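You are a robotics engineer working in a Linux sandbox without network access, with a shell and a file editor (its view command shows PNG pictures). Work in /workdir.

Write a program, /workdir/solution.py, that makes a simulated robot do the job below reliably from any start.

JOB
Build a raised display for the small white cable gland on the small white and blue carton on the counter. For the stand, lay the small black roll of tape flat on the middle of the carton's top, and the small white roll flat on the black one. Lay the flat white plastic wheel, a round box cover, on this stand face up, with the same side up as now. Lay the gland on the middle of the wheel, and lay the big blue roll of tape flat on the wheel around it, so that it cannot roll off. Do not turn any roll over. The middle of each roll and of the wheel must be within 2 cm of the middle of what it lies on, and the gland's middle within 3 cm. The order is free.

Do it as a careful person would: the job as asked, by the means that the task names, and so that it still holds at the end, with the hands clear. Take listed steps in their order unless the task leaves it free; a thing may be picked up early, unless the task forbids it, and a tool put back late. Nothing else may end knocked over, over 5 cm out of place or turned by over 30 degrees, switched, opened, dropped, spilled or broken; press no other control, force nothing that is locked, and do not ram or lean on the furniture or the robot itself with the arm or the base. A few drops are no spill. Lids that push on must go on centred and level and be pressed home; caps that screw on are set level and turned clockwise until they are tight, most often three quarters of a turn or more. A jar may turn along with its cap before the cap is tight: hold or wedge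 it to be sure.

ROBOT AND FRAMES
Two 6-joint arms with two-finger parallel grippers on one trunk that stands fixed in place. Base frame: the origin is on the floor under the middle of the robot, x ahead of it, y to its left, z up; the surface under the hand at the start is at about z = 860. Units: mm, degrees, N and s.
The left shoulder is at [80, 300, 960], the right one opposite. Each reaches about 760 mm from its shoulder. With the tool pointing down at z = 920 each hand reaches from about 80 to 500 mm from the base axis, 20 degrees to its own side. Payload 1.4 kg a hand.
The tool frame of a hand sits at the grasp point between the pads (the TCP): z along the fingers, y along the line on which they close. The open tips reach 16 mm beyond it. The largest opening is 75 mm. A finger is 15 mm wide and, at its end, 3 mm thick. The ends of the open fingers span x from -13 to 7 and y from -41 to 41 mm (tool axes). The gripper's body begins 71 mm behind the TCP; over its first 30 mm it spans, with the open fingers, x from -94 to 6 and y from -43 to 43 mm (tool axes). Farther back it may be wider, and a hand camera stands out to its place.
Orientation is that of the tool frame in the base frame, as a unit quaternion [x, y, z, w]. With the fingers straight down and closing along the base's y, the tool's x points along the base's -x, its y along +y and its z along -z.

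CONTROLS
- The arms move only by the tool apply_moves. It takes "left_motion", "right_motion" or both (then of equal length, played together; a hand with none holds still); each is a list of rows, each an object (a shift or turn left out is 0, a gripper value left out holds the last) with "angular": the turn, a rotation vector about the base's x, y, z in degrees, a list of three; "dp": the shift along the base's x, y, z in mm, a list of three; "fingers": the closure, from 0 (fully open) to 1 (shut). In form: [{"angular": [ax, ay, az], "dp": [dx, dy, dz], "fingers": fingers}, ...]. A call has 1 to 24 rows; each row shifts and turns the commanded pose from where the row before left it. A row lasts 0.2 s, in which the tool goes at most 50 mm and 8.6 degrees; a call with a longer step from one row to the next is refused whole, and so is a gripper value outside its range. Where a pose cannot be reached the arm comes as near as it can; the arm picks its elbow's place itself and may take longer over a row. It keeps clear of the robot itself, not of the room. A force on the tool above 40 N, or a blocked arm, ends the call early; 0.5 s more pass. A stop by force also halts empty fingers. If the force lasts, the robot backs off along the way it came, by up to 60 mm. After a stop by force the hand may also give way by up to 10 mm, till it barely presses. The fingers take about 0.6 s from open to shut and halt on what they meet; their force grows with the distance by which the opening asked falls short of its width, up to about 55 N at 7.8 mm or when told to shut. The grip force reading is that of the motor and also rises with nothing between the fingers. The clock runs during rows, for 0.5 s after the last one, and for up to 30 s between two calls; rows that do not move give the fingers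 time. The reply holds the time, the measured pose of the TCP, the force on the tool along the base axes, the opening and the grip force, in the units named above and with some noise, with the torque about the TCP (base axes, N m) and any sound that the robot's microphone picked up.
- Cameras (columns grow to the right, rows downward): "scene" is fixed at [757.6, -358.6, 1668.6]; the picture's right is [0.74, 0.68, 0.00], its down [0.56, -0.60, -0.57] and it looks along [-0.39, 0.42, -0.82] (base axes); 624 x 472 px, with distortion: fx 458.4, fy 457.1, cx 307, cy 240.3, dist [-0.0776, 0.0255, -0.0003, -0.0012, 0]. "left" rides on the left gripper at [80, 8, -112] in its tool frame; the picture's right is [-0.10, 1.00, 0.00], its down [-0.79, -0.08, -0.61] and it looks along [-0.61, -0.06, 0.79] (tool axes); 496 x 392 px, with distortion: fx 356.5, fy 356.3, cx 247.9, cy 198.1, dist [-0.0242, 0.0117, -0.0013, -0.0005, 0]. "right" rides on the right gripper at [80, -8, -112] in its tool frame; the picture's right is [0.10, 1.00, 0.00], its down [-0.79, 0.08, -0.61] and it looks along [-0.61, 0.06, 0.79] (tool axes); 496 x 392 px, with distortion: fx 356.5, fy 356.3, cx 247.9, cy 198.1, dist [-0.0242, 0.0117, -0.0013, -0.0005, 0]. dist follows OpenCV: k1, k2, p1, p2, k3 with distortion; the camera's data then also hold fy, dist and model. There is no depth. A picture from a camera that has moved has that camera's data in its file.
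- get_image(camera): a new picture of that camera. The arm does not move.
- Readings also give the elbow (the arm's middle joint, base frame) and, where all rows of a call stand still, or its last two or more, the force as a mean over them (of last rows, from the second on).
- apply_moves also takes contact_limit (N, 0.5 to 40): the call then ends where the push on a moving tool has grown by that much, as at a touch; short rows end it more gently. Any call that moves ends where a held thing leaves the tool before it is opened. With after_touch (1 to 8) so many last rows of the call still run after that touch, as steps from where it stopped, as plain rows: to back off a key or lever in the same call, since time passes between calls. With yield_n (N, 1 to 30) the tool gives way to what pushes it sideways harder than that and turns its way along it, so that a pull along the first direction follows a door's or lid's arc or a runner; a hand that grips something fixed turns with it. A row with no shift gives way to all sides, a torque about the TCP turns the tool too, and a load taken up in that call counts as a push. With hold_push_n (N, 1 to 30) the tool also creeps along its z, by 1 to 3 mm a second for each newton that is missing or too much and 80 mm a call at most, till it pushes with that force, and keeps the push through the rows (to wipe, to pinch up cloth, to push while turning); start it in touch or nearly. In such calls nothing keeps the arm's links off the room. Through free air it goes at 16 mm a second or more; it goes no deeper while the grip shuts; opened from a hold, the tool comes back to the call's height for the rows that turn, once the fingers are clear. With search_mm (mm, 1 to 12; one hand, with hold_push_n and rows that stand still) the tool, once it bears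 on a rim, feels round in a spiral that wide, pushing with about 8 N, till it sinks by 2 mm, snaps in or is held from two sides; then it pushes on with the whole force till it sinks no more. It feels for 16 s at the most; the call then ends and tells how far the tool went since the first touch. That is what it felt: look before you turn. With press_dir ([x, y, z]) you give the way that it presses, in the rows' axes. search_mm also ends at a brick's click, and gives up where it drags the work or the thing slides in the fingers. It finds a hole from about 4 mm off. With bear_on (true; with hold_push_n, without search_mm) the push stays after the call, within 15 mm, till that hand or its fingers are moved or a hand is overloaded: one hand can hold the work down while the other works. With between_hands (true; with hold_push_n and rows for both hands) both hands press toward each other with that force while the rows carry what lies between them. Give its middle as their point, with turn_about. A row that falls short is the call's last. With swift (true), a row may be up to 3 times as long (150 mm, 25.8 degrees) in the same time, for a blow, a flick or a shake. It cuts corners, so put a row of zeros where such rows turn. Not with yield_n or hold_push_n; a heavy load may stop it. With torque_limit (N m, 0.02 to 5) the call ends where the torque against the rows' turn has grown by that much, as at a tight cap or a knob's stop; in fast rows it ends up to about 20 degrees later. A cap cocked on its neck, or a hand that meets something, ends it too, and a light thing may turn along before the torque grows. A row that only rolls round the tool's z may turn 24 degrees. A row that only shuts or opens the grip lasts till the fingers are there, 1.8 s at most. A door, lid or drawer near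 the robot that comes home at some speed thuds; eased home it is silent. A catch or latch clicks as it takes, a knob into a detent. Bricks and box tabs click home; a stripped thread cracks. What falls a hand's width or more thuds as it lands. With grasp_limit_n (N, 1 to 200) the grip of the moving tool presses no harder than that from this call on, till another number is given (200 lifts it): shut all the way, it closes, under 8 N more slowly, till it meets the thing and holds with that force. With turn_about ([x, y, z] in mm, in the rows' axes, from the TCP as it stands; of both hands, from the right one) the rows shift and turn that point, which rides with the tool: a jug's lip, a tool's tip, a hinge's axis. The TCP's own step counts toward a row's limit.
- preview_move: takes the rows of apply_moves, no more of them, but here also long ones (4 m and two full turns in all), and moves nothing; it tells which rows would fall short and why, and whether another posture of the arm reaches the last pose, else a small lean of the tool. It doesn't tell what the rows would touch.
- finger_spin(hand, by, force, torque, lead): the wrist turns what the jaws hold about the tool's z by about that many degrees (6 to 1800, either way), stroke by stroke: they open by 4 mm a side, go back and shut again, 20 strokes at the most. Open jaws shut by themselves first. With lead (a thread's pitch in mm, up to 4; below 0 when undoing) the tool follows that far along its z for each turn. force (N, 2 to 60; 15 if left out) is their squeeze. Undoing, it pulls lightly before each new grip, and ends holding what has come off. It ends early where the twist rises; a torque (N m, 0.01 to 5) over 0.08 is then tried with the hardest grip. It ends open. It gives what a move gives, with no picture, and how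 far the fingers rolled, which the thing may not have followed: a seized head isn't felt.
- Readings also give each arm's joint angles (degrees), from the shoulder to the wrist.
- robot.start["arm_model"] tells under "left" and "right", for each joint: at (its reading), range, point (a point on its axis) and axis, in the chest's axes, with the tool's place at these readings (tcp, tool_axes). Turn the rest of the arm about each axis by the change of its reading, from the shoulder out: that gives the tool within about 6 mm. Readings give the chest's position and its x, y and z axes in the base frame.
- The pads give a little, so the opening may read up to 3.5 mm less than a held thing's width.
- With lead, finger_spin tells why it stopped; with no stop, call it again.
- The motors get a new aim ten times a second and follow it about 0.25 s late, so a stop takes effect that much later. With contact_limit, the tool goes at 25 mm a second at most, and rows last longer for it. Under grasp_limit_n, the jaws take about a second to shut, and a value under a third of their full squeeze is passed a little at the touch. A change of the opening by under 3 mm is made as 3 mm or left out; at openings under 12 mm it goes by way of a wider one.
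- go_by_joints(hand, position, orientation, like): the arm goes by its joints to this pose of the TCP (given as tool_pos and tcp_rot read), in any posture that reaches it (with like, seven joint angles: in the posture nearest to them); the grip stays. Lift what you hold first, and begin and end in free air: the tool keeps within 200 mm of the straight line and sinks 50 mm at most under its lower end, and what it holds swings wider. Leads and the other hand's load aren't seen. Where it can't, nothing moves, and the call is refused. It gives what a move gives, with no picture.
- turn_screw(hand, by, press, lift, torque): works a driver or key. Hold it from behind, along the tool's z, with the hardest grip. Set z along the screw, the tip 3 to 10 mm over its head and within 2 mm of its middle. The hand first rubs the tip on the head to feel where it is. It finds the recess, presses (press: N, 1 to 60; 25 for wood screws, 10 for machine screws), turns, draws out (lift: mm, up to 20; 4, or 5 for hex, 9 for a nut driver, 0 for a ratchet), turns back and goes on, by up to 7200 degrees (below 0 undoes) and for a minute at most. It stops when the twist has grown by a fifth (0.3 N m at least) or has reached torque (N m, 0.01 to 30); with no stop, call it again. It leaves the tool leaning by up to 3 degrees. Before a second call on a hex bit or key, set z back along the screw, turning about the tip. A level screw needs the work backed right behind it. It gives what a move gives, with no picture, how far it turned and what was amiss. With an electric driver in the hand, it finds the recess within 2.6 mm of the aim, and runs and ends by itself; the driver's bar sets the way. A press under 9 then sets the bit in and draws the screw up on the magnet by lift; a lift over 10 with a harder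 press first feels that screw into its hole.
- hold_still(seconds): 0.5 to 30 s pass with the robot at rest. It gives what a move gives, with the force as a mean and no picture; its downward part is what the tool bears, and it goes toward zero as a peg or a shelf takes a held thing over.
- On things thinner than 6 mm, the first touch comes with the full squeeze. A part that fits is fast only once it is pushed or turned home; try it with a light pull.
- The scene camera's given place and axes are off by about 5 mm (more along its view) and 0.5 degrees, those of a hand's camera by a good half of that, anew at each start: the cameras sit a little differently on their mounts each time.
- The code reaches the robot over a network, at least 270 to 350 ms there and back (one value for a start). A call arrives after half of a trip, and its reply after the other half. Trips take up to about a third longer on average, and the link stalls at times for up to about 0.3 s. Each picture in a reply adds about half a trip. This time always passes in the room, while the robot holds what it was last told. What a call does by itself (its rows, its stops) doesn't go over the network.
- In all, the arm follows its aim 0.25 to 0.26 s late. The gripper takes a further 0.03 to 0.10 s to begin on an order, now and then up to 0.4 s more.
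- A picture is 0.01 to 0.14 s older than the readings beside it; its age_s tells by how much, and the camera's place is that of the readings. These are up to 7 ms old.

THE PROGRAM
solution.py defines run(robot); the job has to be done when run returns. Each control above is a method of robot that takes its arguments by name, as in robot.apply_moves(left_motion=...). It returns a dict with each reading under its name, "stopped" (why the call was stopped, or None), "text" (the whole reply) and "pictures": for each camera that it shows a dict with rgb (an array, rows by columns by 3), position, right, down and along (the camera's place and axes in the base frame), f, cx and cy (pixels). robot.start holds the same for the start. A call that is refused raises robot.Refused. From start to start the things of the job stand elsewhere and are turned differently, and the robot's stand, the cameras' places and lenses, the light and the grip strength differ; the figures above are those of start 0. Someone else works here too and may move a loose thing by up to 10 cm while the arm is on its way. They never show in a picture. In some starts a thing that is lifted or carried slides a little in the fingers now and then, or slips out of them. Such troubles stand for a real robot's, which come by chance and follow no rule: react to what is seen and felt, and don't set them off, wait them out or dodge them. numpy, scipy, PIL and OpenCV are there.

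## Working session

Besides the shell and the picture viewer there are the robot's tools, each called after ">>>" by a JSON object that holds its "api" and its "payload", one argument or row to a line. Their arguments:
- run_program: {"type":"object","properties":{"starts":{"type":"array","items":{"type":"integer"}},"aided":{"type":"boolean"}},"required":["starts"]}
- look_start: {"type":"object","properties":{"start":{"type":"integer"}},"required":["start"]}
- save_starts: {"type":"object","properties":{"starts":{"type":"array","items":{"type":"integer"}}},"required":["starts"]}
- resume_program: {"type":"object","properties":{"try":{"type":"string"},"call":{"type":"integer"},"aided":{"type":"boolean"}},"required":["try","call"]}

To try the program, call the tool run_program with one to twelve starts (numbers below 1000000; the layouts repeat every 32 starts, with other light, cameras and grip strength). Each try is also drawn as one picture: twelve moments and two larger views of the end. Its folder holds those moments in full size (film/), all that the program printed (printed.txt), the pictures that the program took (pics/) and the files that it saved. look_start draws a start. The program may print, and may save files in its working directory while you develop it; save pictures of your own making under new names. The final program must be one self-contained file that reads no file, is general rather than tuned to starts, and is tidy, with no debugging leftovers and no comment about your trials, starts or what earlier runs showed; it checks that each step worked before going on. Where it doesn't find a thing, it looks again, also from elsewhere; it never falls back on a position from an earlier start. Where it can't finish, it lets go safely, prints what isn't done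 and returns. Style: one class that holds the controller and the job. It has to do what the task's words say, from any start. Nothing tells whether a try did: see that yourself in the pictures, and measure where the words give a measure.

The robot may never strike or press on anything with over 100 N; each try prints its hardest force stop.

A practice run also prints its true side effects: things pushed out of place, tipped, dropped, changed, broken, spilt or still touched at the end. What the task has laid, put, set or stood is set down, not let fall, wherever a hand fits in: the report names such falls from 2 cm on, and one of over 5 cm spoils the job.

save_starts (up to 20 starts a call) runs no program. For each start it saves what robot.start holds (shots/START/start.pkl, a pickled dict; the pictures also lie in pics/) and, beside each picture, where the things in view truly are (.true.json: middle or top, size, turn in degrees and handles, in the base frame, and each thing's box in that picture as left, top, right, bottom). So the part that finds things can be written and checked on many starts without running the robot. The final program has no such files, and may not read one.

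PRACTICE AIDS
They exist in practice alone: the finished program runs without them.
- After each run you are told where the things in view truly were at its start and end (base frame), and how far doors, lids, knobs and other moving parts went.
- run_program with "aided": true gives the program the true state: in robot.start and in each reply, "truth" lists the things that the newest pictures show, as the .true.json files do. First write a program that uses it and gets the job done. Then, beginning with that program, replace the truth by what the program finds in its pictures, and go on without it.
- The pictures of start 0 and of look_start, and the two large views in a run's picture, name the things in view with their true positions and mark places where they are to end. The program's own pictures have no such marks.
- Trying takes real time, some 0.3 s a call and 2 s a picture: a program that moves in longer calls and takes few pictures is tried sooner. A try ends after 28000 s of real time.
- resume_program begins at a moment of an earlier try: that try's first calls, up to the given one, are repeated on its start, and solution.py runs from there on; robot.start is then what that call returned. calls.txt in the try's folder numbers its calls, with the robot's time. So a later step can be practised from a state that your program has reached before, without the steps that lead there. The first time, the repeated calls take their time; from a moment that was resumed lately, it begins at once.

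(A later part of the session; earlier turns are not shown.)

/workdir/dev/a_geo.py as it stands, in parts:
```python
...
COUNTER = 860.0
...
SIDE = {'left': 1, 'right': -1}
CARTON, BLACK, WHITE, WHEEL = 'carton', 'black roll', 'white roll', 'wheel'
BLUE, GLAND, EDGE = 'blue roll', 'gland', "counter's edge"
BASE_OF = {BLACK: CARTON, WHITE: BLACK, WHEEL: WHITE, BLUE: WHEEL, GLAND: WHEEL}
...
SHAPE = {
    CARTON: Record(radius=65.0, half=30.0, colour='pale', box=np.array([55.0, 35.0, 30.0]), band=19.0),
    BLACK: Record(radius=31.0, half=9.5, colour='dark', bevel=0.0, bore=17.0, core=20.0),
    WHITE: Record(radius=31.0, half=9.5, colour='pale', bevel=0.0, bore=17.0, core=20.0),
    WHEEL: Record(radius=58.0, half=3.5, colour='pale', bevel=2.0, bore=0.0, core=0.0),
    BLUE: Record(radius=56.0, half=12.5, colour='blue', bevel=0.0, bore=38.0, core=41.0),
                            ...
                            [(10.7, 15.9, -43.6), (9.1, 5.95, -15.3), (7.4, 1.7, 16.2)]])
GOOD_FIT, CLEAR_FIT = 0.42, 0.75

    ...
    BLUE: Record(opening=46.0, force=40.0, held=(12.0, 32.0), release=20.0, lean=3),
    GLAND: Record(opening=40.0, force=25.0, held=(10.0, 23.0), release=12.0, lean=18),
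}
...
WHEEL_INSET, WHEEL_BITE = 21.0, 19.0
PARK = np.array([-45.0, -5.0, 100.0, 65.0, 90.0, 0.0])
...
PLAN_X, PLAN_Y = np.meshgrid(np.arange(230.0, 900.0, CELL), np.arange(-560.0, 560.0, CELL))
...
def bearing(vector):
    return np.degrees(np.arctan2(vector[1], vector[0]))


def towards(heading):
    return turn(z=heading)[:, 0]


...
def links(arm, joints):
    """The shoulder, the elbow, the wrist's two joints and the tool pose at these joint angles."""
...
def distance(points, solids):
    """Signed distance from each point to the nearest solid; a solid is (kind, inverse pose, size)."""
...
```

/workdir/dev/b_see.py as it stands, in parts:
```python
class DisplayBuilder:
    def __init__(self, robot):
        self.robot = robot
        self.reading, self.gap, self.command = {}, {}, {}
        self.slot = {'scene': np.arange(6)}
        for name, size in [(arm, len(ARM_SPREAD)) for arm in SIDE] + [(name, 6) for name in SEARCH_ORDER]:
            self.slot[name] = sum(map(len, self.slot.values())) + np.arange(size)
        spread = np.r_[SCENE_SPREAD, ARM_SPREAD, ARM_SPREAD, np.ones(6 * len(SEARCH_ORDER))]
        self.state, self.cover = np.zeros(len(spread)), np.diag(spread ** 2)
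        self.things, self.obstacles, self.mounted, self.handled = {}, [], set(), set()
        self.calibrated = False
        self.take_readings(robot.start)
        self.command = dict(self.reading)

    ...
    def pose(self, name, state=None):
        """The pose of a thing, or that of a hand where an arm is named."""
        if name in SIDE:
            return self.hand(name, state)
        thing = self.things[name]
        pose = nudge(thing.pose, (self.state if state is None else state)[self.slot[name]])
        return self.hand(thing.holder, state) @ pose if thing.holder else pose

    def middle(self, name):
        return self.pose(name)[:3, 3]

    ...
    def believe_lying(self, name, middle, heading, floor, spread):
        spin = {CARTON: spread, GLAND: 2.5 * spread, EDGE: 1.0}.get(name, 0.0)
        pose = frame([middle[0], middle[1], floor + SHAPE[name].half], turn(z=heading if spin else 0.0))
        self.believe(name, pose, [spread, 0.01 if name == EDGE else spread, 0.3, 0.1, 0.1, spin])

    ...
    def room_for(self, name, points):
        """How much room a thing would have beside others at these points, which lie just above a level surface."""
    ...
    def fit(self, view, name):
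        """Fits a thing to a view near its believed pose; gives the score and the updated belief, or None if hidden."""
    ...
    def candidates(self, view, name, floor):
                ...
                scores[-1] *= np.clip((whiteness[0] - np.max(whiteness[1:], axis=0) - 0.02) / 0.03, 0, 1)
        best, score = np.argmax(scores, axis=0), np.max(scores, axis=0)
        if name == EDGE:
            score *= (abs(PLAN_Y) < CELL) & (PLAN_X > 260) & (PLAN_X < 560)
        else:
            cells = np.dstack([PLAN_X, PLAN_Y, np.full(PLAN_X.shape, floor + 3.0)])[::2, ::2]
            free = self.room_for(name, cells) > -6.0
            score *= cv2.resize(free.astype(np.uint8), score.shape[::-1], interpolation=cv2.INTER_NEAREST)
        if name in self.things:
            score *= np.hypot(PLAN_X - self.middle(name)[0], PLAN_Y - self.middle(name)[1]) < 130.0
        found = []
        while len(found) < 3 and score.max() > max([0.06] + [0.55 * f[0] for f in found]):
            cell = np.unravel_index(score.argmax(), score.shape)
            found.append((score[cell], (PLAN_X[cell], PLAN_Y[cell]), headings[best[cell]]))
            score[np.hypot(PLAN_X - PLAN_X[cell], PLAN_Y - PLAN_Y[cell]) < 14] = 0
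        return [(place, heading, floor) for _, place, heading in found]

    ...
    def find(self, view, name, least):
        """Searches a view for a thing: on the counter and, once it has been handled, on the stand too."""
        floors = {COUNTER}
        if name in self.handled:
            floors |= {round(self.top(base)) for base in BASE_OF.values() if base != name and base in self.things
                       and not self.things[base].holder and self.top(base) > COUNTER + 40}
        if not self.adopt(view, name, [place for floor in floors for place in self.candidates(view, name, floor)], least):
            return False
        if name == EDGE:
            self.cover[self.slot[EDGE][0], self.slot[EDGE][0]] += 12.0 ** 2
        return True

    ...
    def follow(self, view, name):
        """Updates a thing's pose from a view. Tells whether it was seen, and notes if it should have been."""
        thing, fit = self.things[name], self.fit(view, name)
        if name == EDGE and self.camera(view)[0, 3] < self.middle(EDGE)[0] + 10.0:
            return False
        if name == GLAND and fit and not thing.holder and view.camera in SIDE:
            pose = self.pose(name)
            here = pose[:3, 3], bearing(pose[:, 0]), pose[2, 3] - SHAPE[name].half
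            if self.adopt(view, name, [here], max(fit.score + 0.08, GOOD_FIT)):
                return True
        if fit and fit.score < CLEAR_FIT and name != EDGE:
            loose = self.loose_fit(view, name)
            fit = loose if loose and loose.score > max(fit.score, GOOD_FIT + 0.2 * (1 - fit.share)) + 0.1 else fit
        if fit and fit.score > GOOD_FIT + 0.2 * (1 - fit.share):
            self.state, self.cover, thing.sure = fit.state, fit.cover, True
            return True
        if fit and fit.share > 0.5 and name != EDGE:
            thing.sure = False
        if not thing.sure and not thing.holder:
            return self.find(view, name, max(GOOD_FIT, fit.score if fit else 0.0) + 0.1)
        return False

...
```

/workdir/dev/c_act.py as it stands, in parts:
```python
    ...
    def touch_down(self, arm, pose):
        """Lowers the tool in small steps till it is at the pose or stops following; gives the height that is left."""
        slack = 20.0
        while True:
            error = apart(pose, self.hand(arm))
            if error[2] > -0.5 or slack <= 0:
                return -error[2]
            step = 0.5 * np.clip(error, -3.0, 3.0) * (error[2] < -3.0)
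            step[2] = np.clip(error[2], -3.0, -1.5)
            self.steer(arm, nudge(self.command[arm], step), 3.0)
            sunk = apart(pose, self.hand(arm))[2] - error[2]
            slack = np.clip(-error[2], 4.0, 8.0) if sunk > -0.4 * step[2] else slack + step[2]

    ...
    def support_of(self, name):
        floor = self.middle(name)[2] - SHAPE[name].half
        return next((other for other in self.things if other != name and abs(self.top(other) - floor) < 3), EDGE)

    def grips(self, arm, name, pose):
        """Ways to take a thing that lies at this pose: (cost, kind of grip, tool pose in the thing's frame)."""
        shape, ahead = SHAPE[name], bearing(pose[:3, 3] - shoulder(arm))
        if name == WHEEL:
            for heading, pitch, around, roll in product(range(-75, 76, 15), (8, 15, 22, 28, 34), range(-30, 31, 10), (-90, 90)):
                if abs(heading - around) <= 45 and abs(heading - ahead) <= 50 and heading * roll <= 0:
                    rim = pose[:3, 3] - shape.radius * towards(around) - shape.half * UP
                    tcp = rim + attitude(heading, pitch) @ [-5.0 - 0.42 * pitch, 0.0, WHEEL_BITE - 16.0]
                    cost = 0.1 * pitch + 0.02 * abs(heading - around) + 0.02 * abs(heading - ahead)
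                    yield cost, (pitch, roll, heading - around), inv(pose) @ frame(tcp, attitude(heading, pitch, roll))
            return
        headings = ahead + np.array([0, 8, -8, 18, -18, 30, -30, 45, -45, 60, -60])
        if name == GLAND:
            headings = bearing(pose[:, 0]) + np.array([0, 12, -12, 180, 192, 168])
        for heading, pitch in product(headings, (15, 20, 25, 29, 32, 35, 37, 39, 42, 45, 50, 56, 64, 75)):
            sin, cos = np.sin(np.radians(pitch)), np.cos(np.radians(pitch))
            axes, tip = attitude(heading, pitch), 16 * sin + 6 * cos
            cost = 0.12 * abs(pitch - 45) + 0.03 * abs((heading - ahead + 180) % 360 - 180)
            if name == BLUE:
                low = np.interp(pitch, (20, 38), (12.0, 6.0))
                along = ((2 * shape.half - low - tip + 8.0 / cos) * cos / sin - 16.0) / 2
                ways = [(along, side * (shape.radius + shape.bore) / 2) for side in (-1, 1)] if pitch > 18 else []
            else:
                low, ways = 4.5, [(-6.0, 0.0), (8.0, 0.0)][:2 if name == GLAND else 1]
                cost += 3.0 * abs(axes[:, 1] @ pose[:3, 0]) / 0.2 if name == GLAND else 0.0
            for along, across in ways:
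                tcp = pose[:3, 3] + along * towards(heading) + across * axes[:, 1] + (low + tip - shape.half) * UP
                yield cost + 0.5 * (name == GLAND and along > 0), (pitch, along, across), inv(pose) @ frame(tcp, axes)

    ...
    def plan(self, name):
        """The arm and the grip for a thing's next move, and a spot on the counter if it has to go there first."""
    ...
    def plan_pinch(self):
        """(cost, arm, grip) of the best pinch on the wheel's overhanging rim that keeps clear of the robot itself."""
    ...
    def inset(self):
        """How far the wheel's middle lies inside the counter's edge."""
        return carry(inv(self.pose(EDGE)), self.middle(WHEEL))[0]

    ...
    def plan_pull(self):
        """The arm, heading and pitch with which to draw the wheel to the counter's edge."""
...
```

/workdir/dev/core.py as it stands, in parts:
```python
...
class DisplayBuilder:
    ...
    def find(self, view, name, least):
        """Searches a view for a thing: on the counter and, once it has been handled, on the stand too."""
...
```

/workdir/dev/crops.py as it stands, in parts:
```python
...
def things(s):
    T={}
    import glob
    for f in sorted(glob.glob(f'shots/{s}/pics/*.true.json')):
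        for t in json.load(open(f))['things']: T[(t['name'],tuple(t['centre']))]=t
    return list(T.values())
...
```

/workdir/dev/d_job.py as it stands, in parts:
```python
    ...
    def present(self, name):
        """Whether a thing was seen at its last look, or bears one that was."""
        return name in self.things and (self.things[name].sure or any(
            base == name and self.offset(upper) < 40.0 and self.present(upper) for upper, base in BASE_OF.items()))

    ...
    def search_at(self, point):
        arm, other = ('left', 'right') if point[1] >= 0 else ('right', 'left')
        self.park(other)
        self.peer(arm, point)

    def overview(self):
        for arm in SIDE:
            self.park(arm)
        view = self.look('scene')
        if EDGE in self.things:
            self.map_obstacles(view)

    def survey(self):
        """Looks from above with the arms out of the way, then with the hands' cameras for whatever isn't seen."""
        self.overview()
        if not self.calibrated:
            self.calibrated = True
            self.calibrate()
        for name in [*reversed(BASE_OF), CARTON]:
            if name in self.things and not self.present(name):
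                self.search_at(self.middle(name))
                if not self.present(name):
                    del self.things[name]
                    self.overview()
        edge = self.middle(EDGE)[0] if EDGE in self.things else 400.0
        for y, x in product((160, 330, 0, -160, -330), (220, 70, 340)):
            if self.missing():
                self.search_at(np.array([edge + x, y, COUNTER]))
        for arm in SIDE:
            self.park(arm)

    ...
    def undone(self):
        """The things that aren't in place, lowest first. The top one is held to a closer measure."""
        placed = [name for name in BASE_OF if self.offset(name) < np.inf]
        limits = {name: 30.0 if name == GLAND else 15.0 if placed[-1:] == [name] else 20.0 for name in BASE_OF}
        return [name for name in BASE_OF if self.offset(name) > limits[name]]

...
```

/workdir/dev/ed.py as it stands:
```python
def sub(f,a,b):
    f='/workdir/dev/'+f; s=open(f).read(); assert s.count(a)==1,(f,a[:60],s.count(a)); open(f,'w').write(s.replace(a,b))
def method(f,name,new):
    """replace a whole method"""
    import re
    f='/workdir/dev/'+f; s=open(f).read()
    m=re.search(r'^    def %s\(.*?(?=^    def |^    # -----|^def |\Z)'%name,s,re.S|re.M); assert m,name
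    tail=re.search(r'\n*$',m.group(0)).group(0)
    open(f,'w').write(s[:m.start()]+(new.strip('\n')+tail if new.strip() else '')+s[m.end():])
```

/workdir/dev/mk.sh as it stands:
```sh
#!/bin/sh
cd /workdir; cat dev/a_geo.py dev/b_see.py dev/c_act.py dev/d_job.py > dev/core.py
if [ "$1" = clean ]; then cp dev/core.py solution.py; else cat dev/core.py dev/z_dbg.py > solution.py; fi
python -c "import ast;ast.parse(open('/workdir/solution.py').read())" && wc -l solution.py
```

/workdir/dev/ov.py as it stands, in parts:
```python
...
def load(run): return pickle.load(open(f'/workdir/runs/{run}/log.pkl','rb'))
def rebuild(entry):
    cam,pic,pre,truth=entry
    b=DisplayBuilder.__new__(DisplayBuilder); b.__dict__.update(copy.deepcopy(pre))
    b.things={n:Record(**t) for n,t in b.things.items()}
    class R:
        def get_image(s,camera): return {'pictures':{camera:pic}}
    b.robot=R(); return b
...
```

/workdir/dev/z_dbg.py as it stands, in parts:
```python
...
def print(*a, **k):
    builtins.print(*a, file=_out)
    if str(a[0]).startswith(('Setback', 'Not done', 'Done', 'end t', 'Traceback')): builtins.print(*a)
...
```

View /workdir/viz/ov.png

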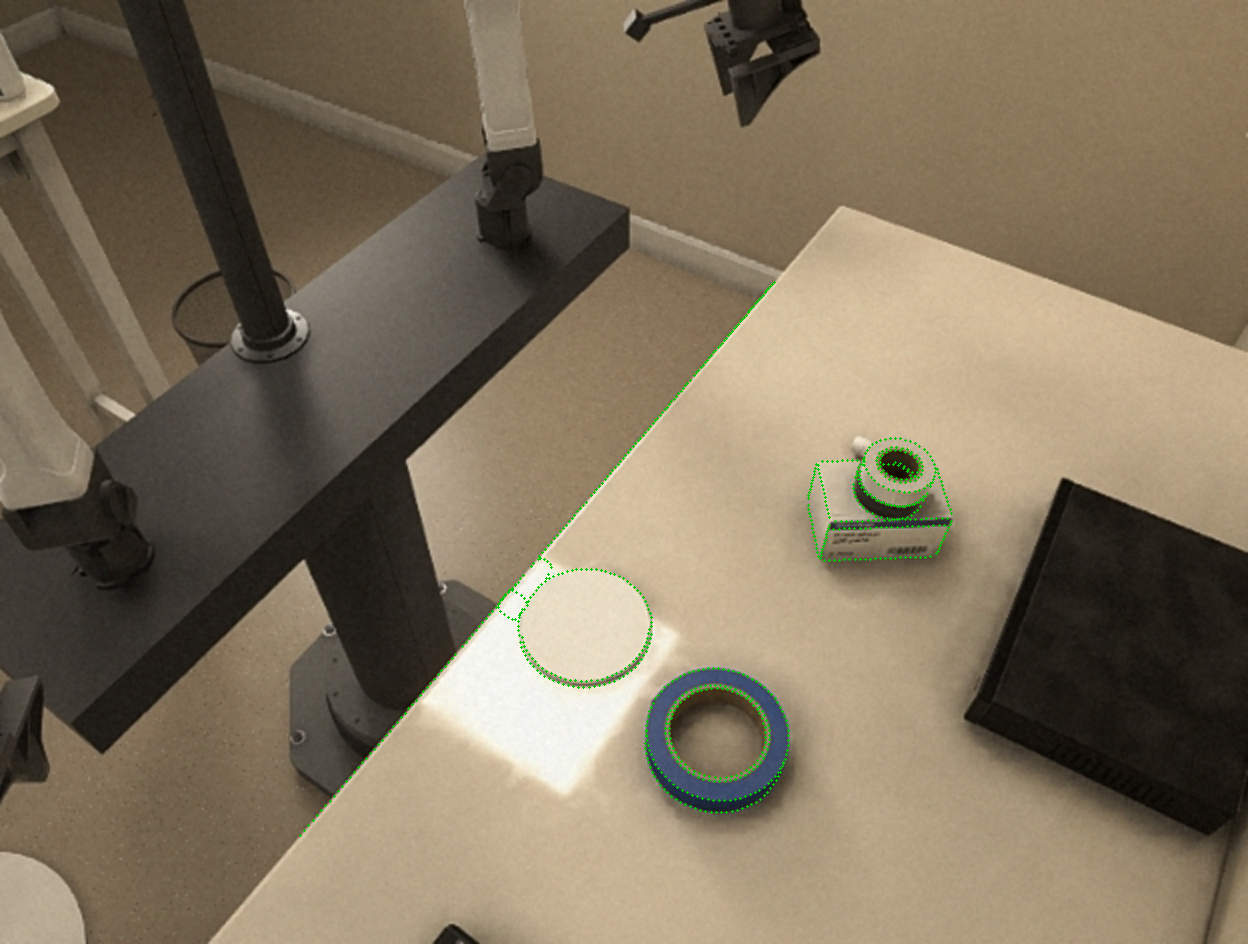

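```bash
cd /workdir; for r in 016_start16 016_start14 017_start27; do echo $r; awk '/PICK.*gland/{p=1} p' runs/$r/detail.txt | grep -v "obst\|#" | cut -c1-150 | tail -9; done; for r in runs/017*; do echo "$r: $(grep -c '!!' $r/detail.txt) odd; $(grep 'touch' $r/detail.txt | sed 's/.*touch n[0-9]* \[ *\([^ ]*\) *\([^ ]*\) *\([^ ]*\).*/\1,\2,\3/' | tr '\n' ' ')"; done; grep -c . runs/017_start23/detail.txt; grep -o '#[0-9]* c[0-9]* [slr]\|gl[+-][^ ]*' runs/017_start23/detail.txt | awk '/^#/{h=$0;next}{print h,$0}' | tr '\n' ';'
```

```text
016_start16
     load 18.6 [ 1.4 -0.8  2.3  1.   2.3  1.1] sd [0.7 0.4 1.1 1.6 0.4 1.6]
     settle z1018 [-0.1 -0.3  4.2] n1 [-0.2  0.3 -0.6  0.  -0.  -0.1] lead[-0.4 -0.8 10. ]
     load 18.6 [ 1.9 -0.7  1.2  1.   2.7  0.9] sd [0.6 0.4 1.  1.8 0.4 1.7]
     settle z1017 [ 0.2 -0.2  1. ] n0 [ 0.2 -0.2  1.  -0.2 -0.1 -0.1] lead[-0.6 -0.7  9. ]
     settle z1003 [ 0.  -0.4 -0.2] n0 [ 0.  -0.4 -0.2 -0.1 -0.  -0.2] lead[-0.7 -0.4  9.3]
     touch n4 [ 0.2 -0.6 11.3 -0.2 -0.4  0.1] lead[ 0.8 -0.3  0.7]
RELEASE c229 gland at [563.4   2.  985.7] h-31 p42
Done. Off the middle: black roll 3 mm, white roll 5 mm, wheel 1 mm, blue roll 1 mm, gland 3 mm.
end t493 calls 236 cpu 51
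016_start14
     load 18.8 [ 1.2 -0.1 -0.6  0.1  0.7  0.1] sd [0.8 0.4 1.2 1.5 0.4 1.7]
     settle z1016 [-2.1 -1.1 -0.8] n1 [-1.1  0.4  0.3  0.1  0.2 -0.1] lead[-1.1 -2.  11.1]
     load 18.8 [-0.1 -0.4  0.4  0.1  0.5 -0. ] sd [0.7 0.4 1.  1.6 0.3 1.9]
     settle z1016 [ 0.9 -1.4  2.2] n2 [-0.6 -0.7 -0.8 -0.  -0.   0. ] lead[-1.3  0.9 11. ]
     settle z1001 [0.2 0.1 0.3] n0 [ 0.2  0.1  0.3 -0.  -0.   0. ] lead[-1.5  0.8 10.7]
     touch n6 [ 0.2 -0.2  6.4 -0.1 -0.3 -0.1] lead[-1.3  0.9  1.6]
RELEASE c287 gland at [644.5  40.4 983. ] h-24 p33
Done. Off the middle: black roll 3 mm, white roll 2 mm, wheel 3 mm, blue roll 2 mm, gland 4 mm.
end t591 calls 294 cpu 55
017_start27
     load 18.8 [ 1.6 -0.3 -1.9  0.3  0.6  0.3] sd [0.8 0.4 1.2 1.5 0.4 1.7]
     settle z1023 [-0.1 -2.  -9.3] n6 [-0.3 -0.1 -1.5 -0.1 -0.3  0.1] lead[-0.2 -0.7 10.4]
     load 18.8 [ 0.6 -0.5  0.7  0.7  2.6  0.6] sd [0.9 0.4 1.3 1.6 0.3 1.9]
     settle z1023 [ 0.  -1.  -1.2] n0 [ 0.  -1.  -1.2  0.2  0.6 -0.3] lead[-0.4  0.4 11.6]
     settle z1009 [-0.4  0.1 -2.6] n4 [-0.1  0.9  4.1 -0.  -0.1  0.1] lead[ 0.6 -0.6 -7.4]
     touch n10 [ 3.1 -2.3  1.5 -0.8 -1.2 -0.2] lead[ -1.5   1.3 -14.1]
RELEASE c281 gland at [640.8 -49.3 983. ] h-31 p17
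Done. Off the middle: black roll 5 mm, white roll 0 mm, wheel 4 mm, blue roll 2 mm, gland 8 mm.
end t546 calls 288 cpu 42
runs/017_start22: 0 odd; 2.4,-2.3,0.5 2.9,-1.6,0.2 -1.1,-0.3,1. 0.6,0.4,-0.1 0.2,-0.2,-0.2 
runs/017_start23: 0 odd; 3.7,-1.1,1.7 3.4,-1.,1.9 
runs/017_start24: 0 odd; 2.,-1.1,1.6 0.4,-1.1,1. 0.7,-0.4,0.3 3.8,2.1,1.2 -0.1,0.7,0.5 
runs/017_start25: 0 odd; 1.4,-0.2,0.4 1.9,-0.3,0.4 0.3,-0.8,0.4 -0.5,-0.4,-0.3 0.8,-0.3,1.2 
runs/017_start27: 0 odd; 4.3,0.9,0.3 1.7,1.2,0.4 -0.7,0.4,0.5 0.3,1.1,0.4 1.,-0.2,0.1 3.1,-2.3,1.5 
runs/017_start28: 0 odd; 1.1,-0.6,1. 2.7,-2.2,0.5 0.1,-0.5,0.5 -0.2,-0.1,-0.1 0.9,0.3,0.5 
runs/017_start29: 0 odd; 2.1,1.1,0.4 2.,-0.7,2. 0.7,-0.2,0.5 2.5,1.7,0.9 0.5,-0.1,1.7 
runs/017_start30: 0 odd; 1.9,1.6,0.3 2.6,1.3,0.4 0.3,0.6,0.5 1.4,-0.1,0.1 0.6,-1.4,1.3 
runs/017_start31: 0 odd; 1.6,-0.7,0.7 2.1,-0.5,0.5 0.4,-0.2,0.5 0.4,-0.1,0.3 0.8,-0.7,1. 
79
#0 c5 s gl+.51/1.0(-201,-320,-1);#2 c9 l gl-.29/1.0;#4 c13 l gl-.36/1.0;#5 c18 r gl-.45/.5;#8 c24 r gl-.36/1.0;#9 c28 r gl+.47/1.0(-208,-326,-1);#10 c33 l gl-.27/.7;#11 c41 s gl-.51/1.0;#13 c44 s gl+.52/1.0;#16 c61 s gl+.53/1.0(-201,-322,-1);#18 c72 s gl+.53/1.0(-193,-322,-0);#20 c76 s gl+.52/1.0;#23 c96 s gl+.52/1.0;#24 c97 s gl+.51/1.0;#25 c98 s gl+.53/1.0;#26 c99 s gl+.53/1.0;#27 c100 s gl+.52/1.0;#28 c101 s gl+.52/1.0;#29 c102 s gl+.52/1.0;#30 c103 s gl+.53/1.0;#31 c104 s gl+.53/1.0;
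```

```bash
cd /workdir; cat > dev/moves.py <<'E'
import sys,glob,os,pickle,re,numpy as np
for r in sorted(glob.glob('/workdir/runs/'+sys.argv[1])):
    try:L=pickle.load(open(r+'/log.pkl','rb'));d=open(r+'/detail.txt').read()
    except: continue
    last={};out=[]
    for i,e in enumerate(L):
        for t in e[3] or []:
            n=t['name']
            if n not in('network plug box','masking tape','white junction box cover','cable gland','insulating tape'): continue
            c=np.array(t['centre'])
            if c[2]>900: continue
            seen=last.setdefault(n,[])
            if n=='insulating tape' and len(seen)<2 and all(np.linalg.norm(c-s[0])>50 for s in seen) and i<12: seen.append((c,t['yaw']));continue
            if seen and min(np.linalg.norm(c-s[0]) for s in seen)>12 and not(n.startswith('white') and 'PULL' in d[:d.find('  #%d '%i)]):
                s=min(seen,key=lambda s:np.linalg.norm(c-s[0]));out.append(f'#{i} {n[:7]} {s[0][:2].astype(int)}->{c.astype(int)} yaw {s[1]:.0f}->{t["yaw"]:.0f} tilt {t.get("tilt")}');seen.append((c,t['yaw']))
            if not seen: seen.append((c,t['yaw']))
    sb=re.findall(r'Setback: (.*)',d)
    if out and sb: print(os.path.basename(r),sb[:3],*out,sep='\n    ')
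E
python dev/moves.py '01[2-9]*'
```

```text
012_start2
    ["the black roll wasn't where it had been seen.", "no way was found to draw the wheel to the counter's edge.", "no way was found to draw the wheel to the counter's edge."]
    #9 insulat [474  46]->[487 114 869] yaw -146->-145 tilt 0
013_start3
    ['the black roll slipped out of the fingers.', 'the white roll slipped out of the fingers.']
    #19 insulat [441 287]->[501 230 869] yaw 130->130 tilt 0
014_start10
    ["the black roll wasn't where it had been seen."]
    #9 insulat [464  17]->[538  -8 869] yaw -32->-28 tilt 0
014_start5
    ['the blue roll slipped out of the fingers.']
    #41 masking [ 620 -229]->[468   6 881] yaw 83->116 tilt 5
016_start15
    ["the black roll wasn't where it had been seen."]
    #10 insulat [470  72]->[545 132 869] yaw -75->-75 tilt 0
017_start22
    ["the black roll wasn't where it had been seen."]
    #9 insulat [489  53]->[512 131 869] yaw -82->-82 tilt 0
017_start28
    ["the white roll wasn't where it had been seen."]
    #16 insulat [494 261]->[565 307 869] yaw -76->-77 tilt 0
017_start29
    ["the black roll wasn't where it had been seen."]
    #10 insulat [421  59]->[466 128 869] yaw 21->21 tilt 0
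```

```bash
cd /workdir/dev; python - <<'E'
from ed import *
sub('a_geo.py',"GOOD_FIT, CLEAR_FIT = 0.42, 0.75","GOOD_FIT, PROVING_FIT, CLEAR_FIT = 0.42, 0.6, 0.75")
sub('b_see.py',"""        self.things, self.obstacles, self.mounted, self.handled = {}, [], set(), set()
""","""        self.things, self.obstacles, self.mirages = {}, [], []
        self.mounted, self.proven, self.handled = set(), set(), set()
""")
sub('b_see.py',"""        if name in self.things:
            score *= np.hypot(PLAN_X - self.middle(name)[0], PLAN_Y - self.middle(name)[1]) < 130.0
""","""        if name in self.things:
            score *= np.hypot(PLAN_X - self.middle(name)[0], PLAN_Y - self.middle(name)[1]) < 130.0
        for mirage, (x, y, _) in self.mirages:
            if mirage == name and view.camera == 'scene':
                score *= np.hypot(PLAN_X - x, PLAN_Y - y) > 25.0
""")
sub('b_see.py',"""            return False
        if name == EDGE:
            self.cover""","""            return False
        self.proven.discard(name)
        if name == EDGE:
            self.cover""")
sub('b_see.py',"""        if fit and fit.score < CLEAR_FIT and name != EDGE:
""","""        if fit and fit.score < CLEAR_FIT and name != EDGE and (thing.holder or fit.share > 0.45):
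""")
sub('b_see.py',"""            self.state, self.cover, thing.sure = fit.state, fit.cover, True
            return True
""","""            self.state, self.cover, thing.sure = fit.state, fit.cover, True
            if view.camera in SIDE and fit.score > PROVING_FIT and fit.share > 0.5:
                self.proven.add(name)
            return True
""")
sub('c_act.py',"slack = np.clip(-error[2], 4.0, 8.0) if","slack = np.clip(-1.5 * error[2], 4.0, 18.0) if")
sub('d_job.py',"""        for name in [*reversed(BASE_OF), CARTON]:
            if name in self.things and not self.present(name):
                self.search_at(self.middle(name))
                if not self.present(name):
                    del self.things[name]
                    self.overview()
""","""        for name in [*reversed(BASE_OF), CARTON]:
            for _ in range(3):
                if name not in self.things or self.verify(name):
                    break
                del self.things[name]
                self.overview()
""")
sub('d_job.py','''    def survey(self):''','''    def verify(self, name):
        """Whether a thing is there; a hand's camera has a close look unless that is beyond doubt."""
        if not self.present(name) or name not in self.proven:
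            self.search_at(self.middle(name))
        if not self.present(name) and name not in self.proven:
            self.mirages.append((name, self.middle(name)))
        return self.present(name)

    def survey(self):''')
E
./mk.sh; cat > mc.py <<'E'
"""planner monte carlo: python mc.py NAME mode n seed"""
import sys,glob,os,time; sys.path.insert(0,'/workdir/dev')
from ov import *
name={'bu':BLUE,'wh':WHEEL,'gl':GLAND,'bk':BLACK,'wt':WHITE}[sys.argv[1]];mode=sys.argv[2];rng=np.random.default_rng(int(sys.argv[4]))
cache='/workdir/viz/states.pkl'
if not os.path.exists(cache):
    S={}
    for r in sorted(glob.glob('/workdir/runs/01[467]*')):
        L=load(os.path.basename(r))
        for i,e in enumerate(L):
            b=rebuild(e)
            if e[0]=='scene' and b.calibrated and len(b.things)==7 and not any(t.holder for t in b.things.values()) and b.undone() and b.undone()[0] not in b.handled and b.reading['left'][0,3]<330 and b.reading['right'][0,3]<330 or 0:
                S.setdefault((b.undone()[0],os.path.basename(r)),(e[0],None,e[2],None))
    pickle.dump(S,open(cache,'wb'))
S=pickle.load(open(cache,'rb'));keys=[k for k in S if k[0]==name and 'start23' not in k[1]];print(len(keys))
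class R:
    def preview_move(s,**k): return {'text':''}
bad=0;n=int(sys.argv[3]);kinds={};T=[]
for t in range(n):
    k=keys[rng.integers(len(keys))];b=rebuild(S[k]);b.robot=R();p0=b.middle(name);h0=bearing(b.pose(name)[:,0])
    for _ in range(200):
        if mode=='move': p=p0+rng.uniform(60,100)*towards(rng.uniform(0,360));h=h0;gap=12
        else: p=p0+(b.middle(CARTON)-p0)*rng.uniform(0,1)+np.r_[rng.normal(size=2)*30,0];h=rng.uniform(0,360);gap=3
        p[2]=863;rad=30 if name==GLAND else SHAPE[name].radius
        if min(b.room_for(name,p[None])[0]-(20 if name==GLAND else 0),distance(p[None],b.obstacles)[0]-rad)>gap and p[0]>b.middle(EDGE)[0]+rad*.8: break
    else: continue
    b.believe_lying(name,p,h,COUNTER,1.)
    if mode!='move': b.handled.add(name)
    t0=time.time()
    try:
        r=b.plan_step(name) if hasattr(b,'plan_step') else (b.plan(name) if name!=WHEEL else b.plan_pull() if b.inset()>WHEEL_INSET+6 else b.plan_pinch())
        kind='relay' if name!=WHEEL and r[-1] is not None else 'direct'
        if name==WHEEL and r[1] is None: raise RuntimeError('pinch')
    except RuntimeError as e:
        kind='FAIL';print(k[1],'at',p[:2].round(),'h%.0f'%h,'edge %.0f'%b.middle(EDGE)[0],{o[:5]:(b.middle(o)-p)[:2].round().tolist() for o in b.things if o not in(name,EDGE) and b.support_of(o)==EDGE and norm((b.middle(o)-p)[:2])<190})
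    kinds[kind]=kinds.get(kind,0)+1;T.append(time.time()-t0)
print(name,mode,kinds,'time mean %.1f max %.1f'%(np.mean(T),max(T)))
E
time python mc.py bk move 3 0
```

```text
1458 solution.py
4
black roll move {'direct': 3} time mean 0.0 max 0.1
real	0m1.110s
user	0m0.983s
sys	0m0.275s
```

```bash
cd /workdir/dev; python - <<'E'
s=open('mc.py').read()
a=s.index("            if e[0]=='scene'");b=s.index("    pickle.dump(S")
s=s[:a]+"""            if e[0]=='scene' and b.calibrated and len(b.things)==7 and not any(t.holder for t in b.things.values()) and b.undone() and b.undone()[0] not in b.handled and min(b.reading[a][2,3] for a in SIDE)>1000:
                S.setdefault((b.undone()[0],os.path.basename(r)),(e[0],None,e[2],None))
"""+s[b:]
s=s.replace("b.robot=R();","b.robot=R();b.proven=set();b.mirages=[];")
open('mc.py','w').write(s)
E
rm ../viz/states.pkl; python - <<'E'
import sys; sys.path.insert(0,'/workdir/dev')
from ov import *
L=load('016_start13')
print([(i,e[0][0],int(e[2]['reading']['left'][2,3]),int(e[2]['reading']['right'][2,3])) for i,e in enumerate(L) if e[0]=='scene'])
print(links('left',PARK)[-1][:3,3])
E
python mc.py bk move 3 0
```

```text
[(0, 's', 1020, 1019), (10, 's', 962, 1020), (12, 's', 942, 1020), (15, 's', 1021, 1020), (17, 's', 983, 1020), (19, 's', 964, 1020), (22, 's', 1021, 1020), (29, 's', 1021, 1020), (32, 's', 982, 1019), (34, 's', 964, 1019), (37, 's', 1016, 1019), (39, 's', 1019, 898), (41, 's', 1019, 882), (44, 's', 1020, 1022), (46, 's', 1008, 1021), (48, 's', 992, 1021), (51, 's', 1020, 1021), (53, 's', 1019, 1021), (55, 's', 1009, 1021), (58, 's', 1020, 1021)]
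[ 263.   503.  1020.6]
4
black roll move {'direct': 3} time mean 0.0 max 0.1
```

```bash
cd /workdir/dev; python - <<'E'
s=open('mc.py').read()
s=s.replace("if e[0]=='scene' and b.calibrated","if b.calibrated").replace(" and min(b.reading[a][2,3] for a in SIDE)>1000:"," and (b.undone()[0]!=WHEEL or b.inset()>60):").replace("S.setdefault((b.undone()[0],os.path.basename(r)),(e[0],None,e[2],None))","S[b.undone()[0],os.path.basename(r)]=(e[0],None,e[2],None)")
open('mc.py','w').write(s)
E
rm ../viz/states.pkl; export OMP_NUM_THREADS=1 OPENBLAS_NUM_THREADS=1; python mc.py bk move 2 0; (for m in move drop; do for n in bk wt bu; do timeout 90 python mc.py $n $m 40 1; done; done > /tmp/a.txt 2>&1 & for m in move drop; do for n in gl wh; do timeout 130 python mc.py $n $m 25 1; done; done > /tmp/b.txt 2>&1; wait); cat /tmp/a.txt /tmp/b.txt | cut -c1-200
```

```text
26
black roll move {'direct': 2} time mean 0.0 max 0.0
26
black roll move {'direct': 40} time mean 0.1 max 0.9
26
white roll move {'direct': 40} time mean 0.2 max 1.0
26
black roll drop {'direct': 40} time mean 0.2 max 0.9
26
017_start31 at [637. 165.] h168 edge 339 {'carto': [-33.0, -65.0], 'gland': [-78.0, 89.0]}
white roll drop {'direct': 39, 'FAIL': 1} time mean 0.6 max 13.9
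26
gland move {'direct': 25} time mean 2.3 max 14.5
26
wheel move {'direct': 25} time mean 1.3 max 5.0
26
016_start20 at [596.  64.] h53 edge 341 {'carto': [28.0, -90.0]}
016_start15 at [621. 140.] h64 edge 390 {'carto': [-16.0, -138.0]}
017_start29 at [618.   3.] h180 edge 398 {'carto': [14.0, -77.0]}
gland drop {'direct': 22, 'FAIL': 3} time mean 4.0 max 23.0
26
wheel drop {'direct': 25} time mean 1.7 max 5.2
```

```bash
cd /workdir/dev; python - <<'E'
from ed import *
sub('c_act.py',"np.array([0, 12, -12, 180, 192, 168])","np.add.outer([0, 180], [0, 12, -12, 24, -24]).ravel()")
sub('a_geo.py',"GLAND: Record(opening=40.0,","GLAND: Record(opening=44.0,")
E
./mk.sh clean; export OMP_NUM_THREADS=1 OPENBLAS_NUM_THREADS=1; mkdir -p /tmp/mc; cp core.py ov.py mc.py /tmp/mc/; cd /tmp/mc; sed -i "s#/workdir/dev#/tmp/mc#" ov.py mc.py; (nohup sh -c 'python -u mc.py bu move 40 1; python -u mc.py bu drop 40 1; python -u mc.py gl drop 60 1; python -u mc.py wh move 100 2' > /tmp/a.txt 2>&1 &)
```

```text
1373 solution.py
```

>>> {"api": "run_program", "payload": {
  "starts": [55,42,70]
}}

```text
start 55: the program ran to its end; ended at 605 s after 330 calls; force stops 0; side effects: none; picture: runs/018_start55/film.png
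truly, at the start (base frame, mm): insulating tape middle [433.0, 24.0, 869.0], turned -117.0 degrees; network plug box middle [636.0, 116.0, 890.0], turned 35.0 degrees; insulating tape middle [485.0, 159.0, 869.0], turned 36.0 degrees; white junction box cover middle [470.0, -120.0, 863.0], turned -90.0 degrees; cable gland middle [618.0, 200.0, 870.0], turned -91.0 degrees; masking tape middle [619.0, -154.0, 872.0], turned -85.0 degrees; remote rewind button middle [549.0, -391.0, 882.0], slid to -0.0 (shut 0.0, open 1.0); gland nut middle [588.0, 201.0, 868.0], turned -91.0 degrees; remote control middle [605.0, -406.0, 871.0], turned -92.0 degrees; left cupboard left door middle [422.0, 342.0, 448.0], turned to 0.0 degrees (shut 0.0, open 95.0)
truly, at the end (base frame, mm): network plug box middle [636.0, 116.0, 890.0], turned 35.0 degrees; white junction box cover middle [650.0, 110.0, 961.0], turned -138.0 degrees; cable gland middle [663.0, 100.0, 975.0], turned -109.0 degrees; masking tape middle [653.0, 105.0, 977.0], turned -45.0 degrees; remote forward button middle [549.0, -417.0, 882.0], slid to -0.0 (shut 0.0, open 1.0); remote rewind button middle [549.0, -391.0, 882.0], slid to -0.0 (shut 0.0, open 1.0); remote plus button middle [562.0, -417.0, 882.0], slid to -0.0 (shut 0.0, open 1.0); remote nine button middle [575.0, -418.0, 882.0], slid to -0.0 (shut 0.0, open 1.0); remote six button middle [588.0, -418.0, 882.0], slid to -0.0 (shut 0.0, open 1.0); remote three button middle [601.0, -419.0, 882.0], slid to -0.0 (shut 0.0, open 1.0); remote control middle [605.0, -406.0, 871.0], turned -92.0 degrees
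truly, parts that move: remote rewind button slides from 0 (shut) to 1 (open) mm: -0 at the start, -0 to -0 on the way, -0 at the end; left cupboard left door turns from 0 (shut) to 95 (open) degrees: 0 at the start, 0 to 0 on the way, 0 at the end; remote all views button slides from 0 (shut) to 2 (open) mm: -0 at the start, -0 to -0 on the way, -0 at the end; remote view button slides from 0 (shut) to 2 (open) mm: -0 at the start, -0 to -0 on the way, -0 at the end; remote power button slides from 0 (shut) to 2 (open) mm: -0 at the start, -0 to -0 on the way, -0 at the end; left cupboard right door turns from 0 (shut) to 95 (open) degrees: 0 at the start, 0 to 0 on the way, 0 at the end; remote forward button slides from 0 (shut) to 1 (open) mm: -0 at the start, -0 to -0 on the way, -0 at the end; remote plus button slides from 0 (shut) to 1 (open) mm: -0 at the start, -0 to -0 on the way, -0 at the end
Setback: the white roll wasn't where it had been seen.
Done. Off the middle: black roll 5 mm, white roll 6 mm, wheel 5 mm, blue roll 16 mm, gland 20 mm.

start 42: the program ran to its end; ended at 517 s after 262 calls; force stops 0; side effects: none; picture: runs/018_start42/film.png
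truly, at the start (base frame, mm): insulating tape middle [464.0, 17.0, 869.0], turned -32.0 degrees; network plug box middle [587.0, 80.0, 890.0], turned 74.0 degrees; insulating tape middle [483.0, 171.0, 869.0], turned -52.0 degrees; white junction box cover middle [470.0, -120.0, 863.0], turned -90.0 degrees; cable gland middle [618.0, 200.0, 870.0], turned -91.0 degrees; masking tape middle [686.0, -266.0, 872.0], turned 150.0 degrees; gland nut middle [588.0, 201.0, 868.0], turned -91.0 degrees; remote control middle [605.0, -406.0, 871.0], turned -92.0 degrees; remote all views button middle [630.0, -407.0, 882.0], slid to -0.0 (shut 0.0, open 2.0); remote power button middle [660.0, -397.0, 882.0], slid to -0.0 (shut 0.0, open 2.0); remote view button middle [660.0, -419.0, 882.0], slid to -0.0 (shut 0.0, open 2.0); left cupboard left door middle [422.0, 342.0, 448.0], turned to 0.0 degrees (shut 0.0, open 95.0)
truly, at the end (base frame, mm): network plug box middle [587.0, 80.0, 890.0], turned 74.0 degrees; white junction box cover middle [590.0, 78.0, 961.0], turned -55.0 degrees; cable gland middle [598.0, 76.0, 974.0], turned -113.0 degrees; masking tape middle [588.0, 80.0, 977.0], turned -63.0 degrees; remote forward button middle [549.0, -417.0, 882.0], slid to -0.0 (shut 0.0, open 1.0); remote plus button middle [562.0, -417.0, 882.0], slid to -0.0 (shut 0.0, open 1.0); remote nine button middle [575.0, -418.0, 882.0], slid to -0.0 (shut 0.0, open 1.0); remote control middle [605.0, -406.0, 871.0], turned -92.0 degrees; first camera lead middle [-110.0, -564.0, 948.0]; remote all views button middle [630.0, -407.0, 882.0], slid to -0.0 (shut 0.0, open 2.0); remote view button middle [660.0, -419.0, 882.0], slid to -0.0 (shut 0.0, open 2.0); remote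 power button middle [660.0, -397.0, 882.0], slid to -0.0 (shut 0.0, open 2.0)
truly, parts that move: remote all views button slides from 0 (shut) to 2 (open) mm: -0 at the start, -0 to -0 on the way, -0 at the end; remote power button slides from 0 (shut) to 2 (open) mm: -0 at the start, -0 to -0 on the way, -0 at the end; remote view button slides from 0 (shut) to 2 (open) mm: -0 at the start, -0 to -0 on the way, -0 at the end; left cupboard left door turns from 0 (shut) to 95 (open) degrees: 0 at the start, 0 to 0 on the way, 0 at the end; left cupboard right door turns from 0 (shut) to 95 (open) degrees: 0 at the start, 0 to 0 on the way, 0 at the end; remote forward button slides from 0 (shut) to 1 (open) mm: -0 at the start, -0 to -0 on the way, -0 at the end; remote plus button slides from 0 (shut) to 1 (open) mm: -0 at the start, -0 to -0 on the way, -0 at the end; remote nine button slides from 0 (shut) to 1 (open) mm: -0 at the start, -0 to -0 on the way, -0 at the end
Setback: the black roll wasn't where it had been seen.
Setback: the blue roll slipped out of the fingers.
Done. Off the middle: black roll 6 mm, white roll 2 mm, wheel 4 mm, blue roll 3 mm, gland 2 mm.

start 70: the program ran to its end; ended at 424 s after 229 calls; force stops 0; side effects: none; picture: runs/018_start70/film.png
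truly, at the start (base frame, mm): insulating tape middle [435.0, 122.0, 869.0], turned 2.0 degrees; network plug box middle [577.0, 100.0, 890.0], turned 38.0 degrees; insulating tape middle [453.0, 279.0, 869.0], turned -118.0 degrees; white junction box cover middle [420.0, -70.0, 863.0], turned -90.0 degrees; cable gland middle [568.0, 250.0, 870.0], turned -91.0 degrees; masking tape middle [646.0, -177.0, 872.0], turned 169.0 degrees; remote rewind button middle [499.0, -341.0, 882.0], slid to -0.0 (shut 0.0, open 1.0); remote play button middle [499.0, -354.0, 882.0], slid to -0.0 (shut 0.0, open 1.0); remote forward button middle [499.0, -367.0, 882.0], slid to -0.0 (shut 0.0, open 1.0); remote minus button middle [512.0, -342.0, 882.0], slid to -0.0 (shut 0.0, open 1.0); remote zero button middle [512.0, -354.0, 882.0], slid to -0.0 (shut 0.0, open 1.0); remote plus button middle [512.0, -367.0, 882.0], slid to -0.0 (shut 0.0, open 1.0); remote seven button middle [525.0, -342.0, 882.0], slid to -0.0 (shut 0.0, open 1.0); remote eight button middle [525.0, -355.0, 882.0], slid to -0.0 (shut 0.0, open 1.0); remote nine button middle [525.0, -368.0, 882.0], slid to -0.0 (shut 0.0, open 1.0); remote four button middle [538.0, -342.0, 882.0], slid to -0.0 (shut 0.0, open 1.0)
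truly, at the end (base frame, mm): insulating tape middle [581.0, 100.0, 929.0], turned 6.0 degrees; network plug box middle [577.0, 100.0, 890.0], turned 38.0 degrees; white junction box cover middle [582.0, 101.0, 961.0], turned -69.0 degrees; cable gland middle [590.0, 99.0, 974.0], turned -111.0 degrees; masking tape middle [581.0, 103.0, 977.0], turned -155.0 degrees; remote forward button middle [499.0, -367.0, 882.0], slid to -0.0 (shut 0.0, open 1.0); remote play button middle [499.0, -354.0, 882.0], slid to -0.0 (shut 0.0, open 1.0); remote plus button middle [512.0, -367.0, 882.0], slid to -0.0 (shut 0.0, open 1.0); remote rewind button middle [499.0, -341.0, 882.0], slid to -0.0 (shut 0.0, open 1.0); remote zero button middle [512.0, -354.0, 882.0], slid to -0.0 (shut 0.0, open 1.0); remote nine button middle [525.0, -368.0, 882.0], slid to -0.0 (shut 0.0, open 1.0); remote minus button middle [512.0, -342.0, 882.0], slid to -0.0 (shut 0.0, open 1.0); remote eight button middle [525.0, -355.0, 882.0], slid to -0.0 (shut 0.0, open 1.0); remote six button middle [538.0, -368.0, 882.0], slid to -0.0 (shut 0.0, open 1.0); remote seven button middle [525.0, -342.0, 882.0], slid to -0.0 (shut 0.0, open 1.0); remote five button middle [538.0, -355.0, 882.0], slid to -0.0 (shut 0.0, open 1.0)
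truly, parts that move: remote rewind button slides from 0 (shut) to 1 (open) mm: -0 at the start, -0 to -0 on the way, -0 at the end; remote play button slides from 0 (shut) to 1 (open) mm: -0 at the start, -0 to -0 on the way, -0 at the end; remote forward button slides from 0 (shut) to 1 (open) mm: -0 at the start, -0 to -0 on the way, -0 at the end; remote minus button slides from 0 (shut) to 1 (open) mm: -0 at the start, -0 to -0 on the way, -0 at the end; remote zero button slides from 0 (shut) to 1 (open) mm: -0 at the start, -0 to -0 on the way, -0 at the end; remote plus button slides from 0 (shut) to 1 (open) mm: -0 at the start, -0 to -0 on the way, -0 at the end; remote seven button slides from 0 (shut) to 1 (open) mm: -0 at the start, -0 to -0 on the way, -0 at the end; remote eight button slides from 0 (shut) to 1 (open) mm: -0 at the start, -0 to -0 on the way, -0 at the end
Done. Off the middle: black roll 3 mm, white roll 3 mm, wheel 3 mm, blue roll 3 mm, gland 2 mm.
```

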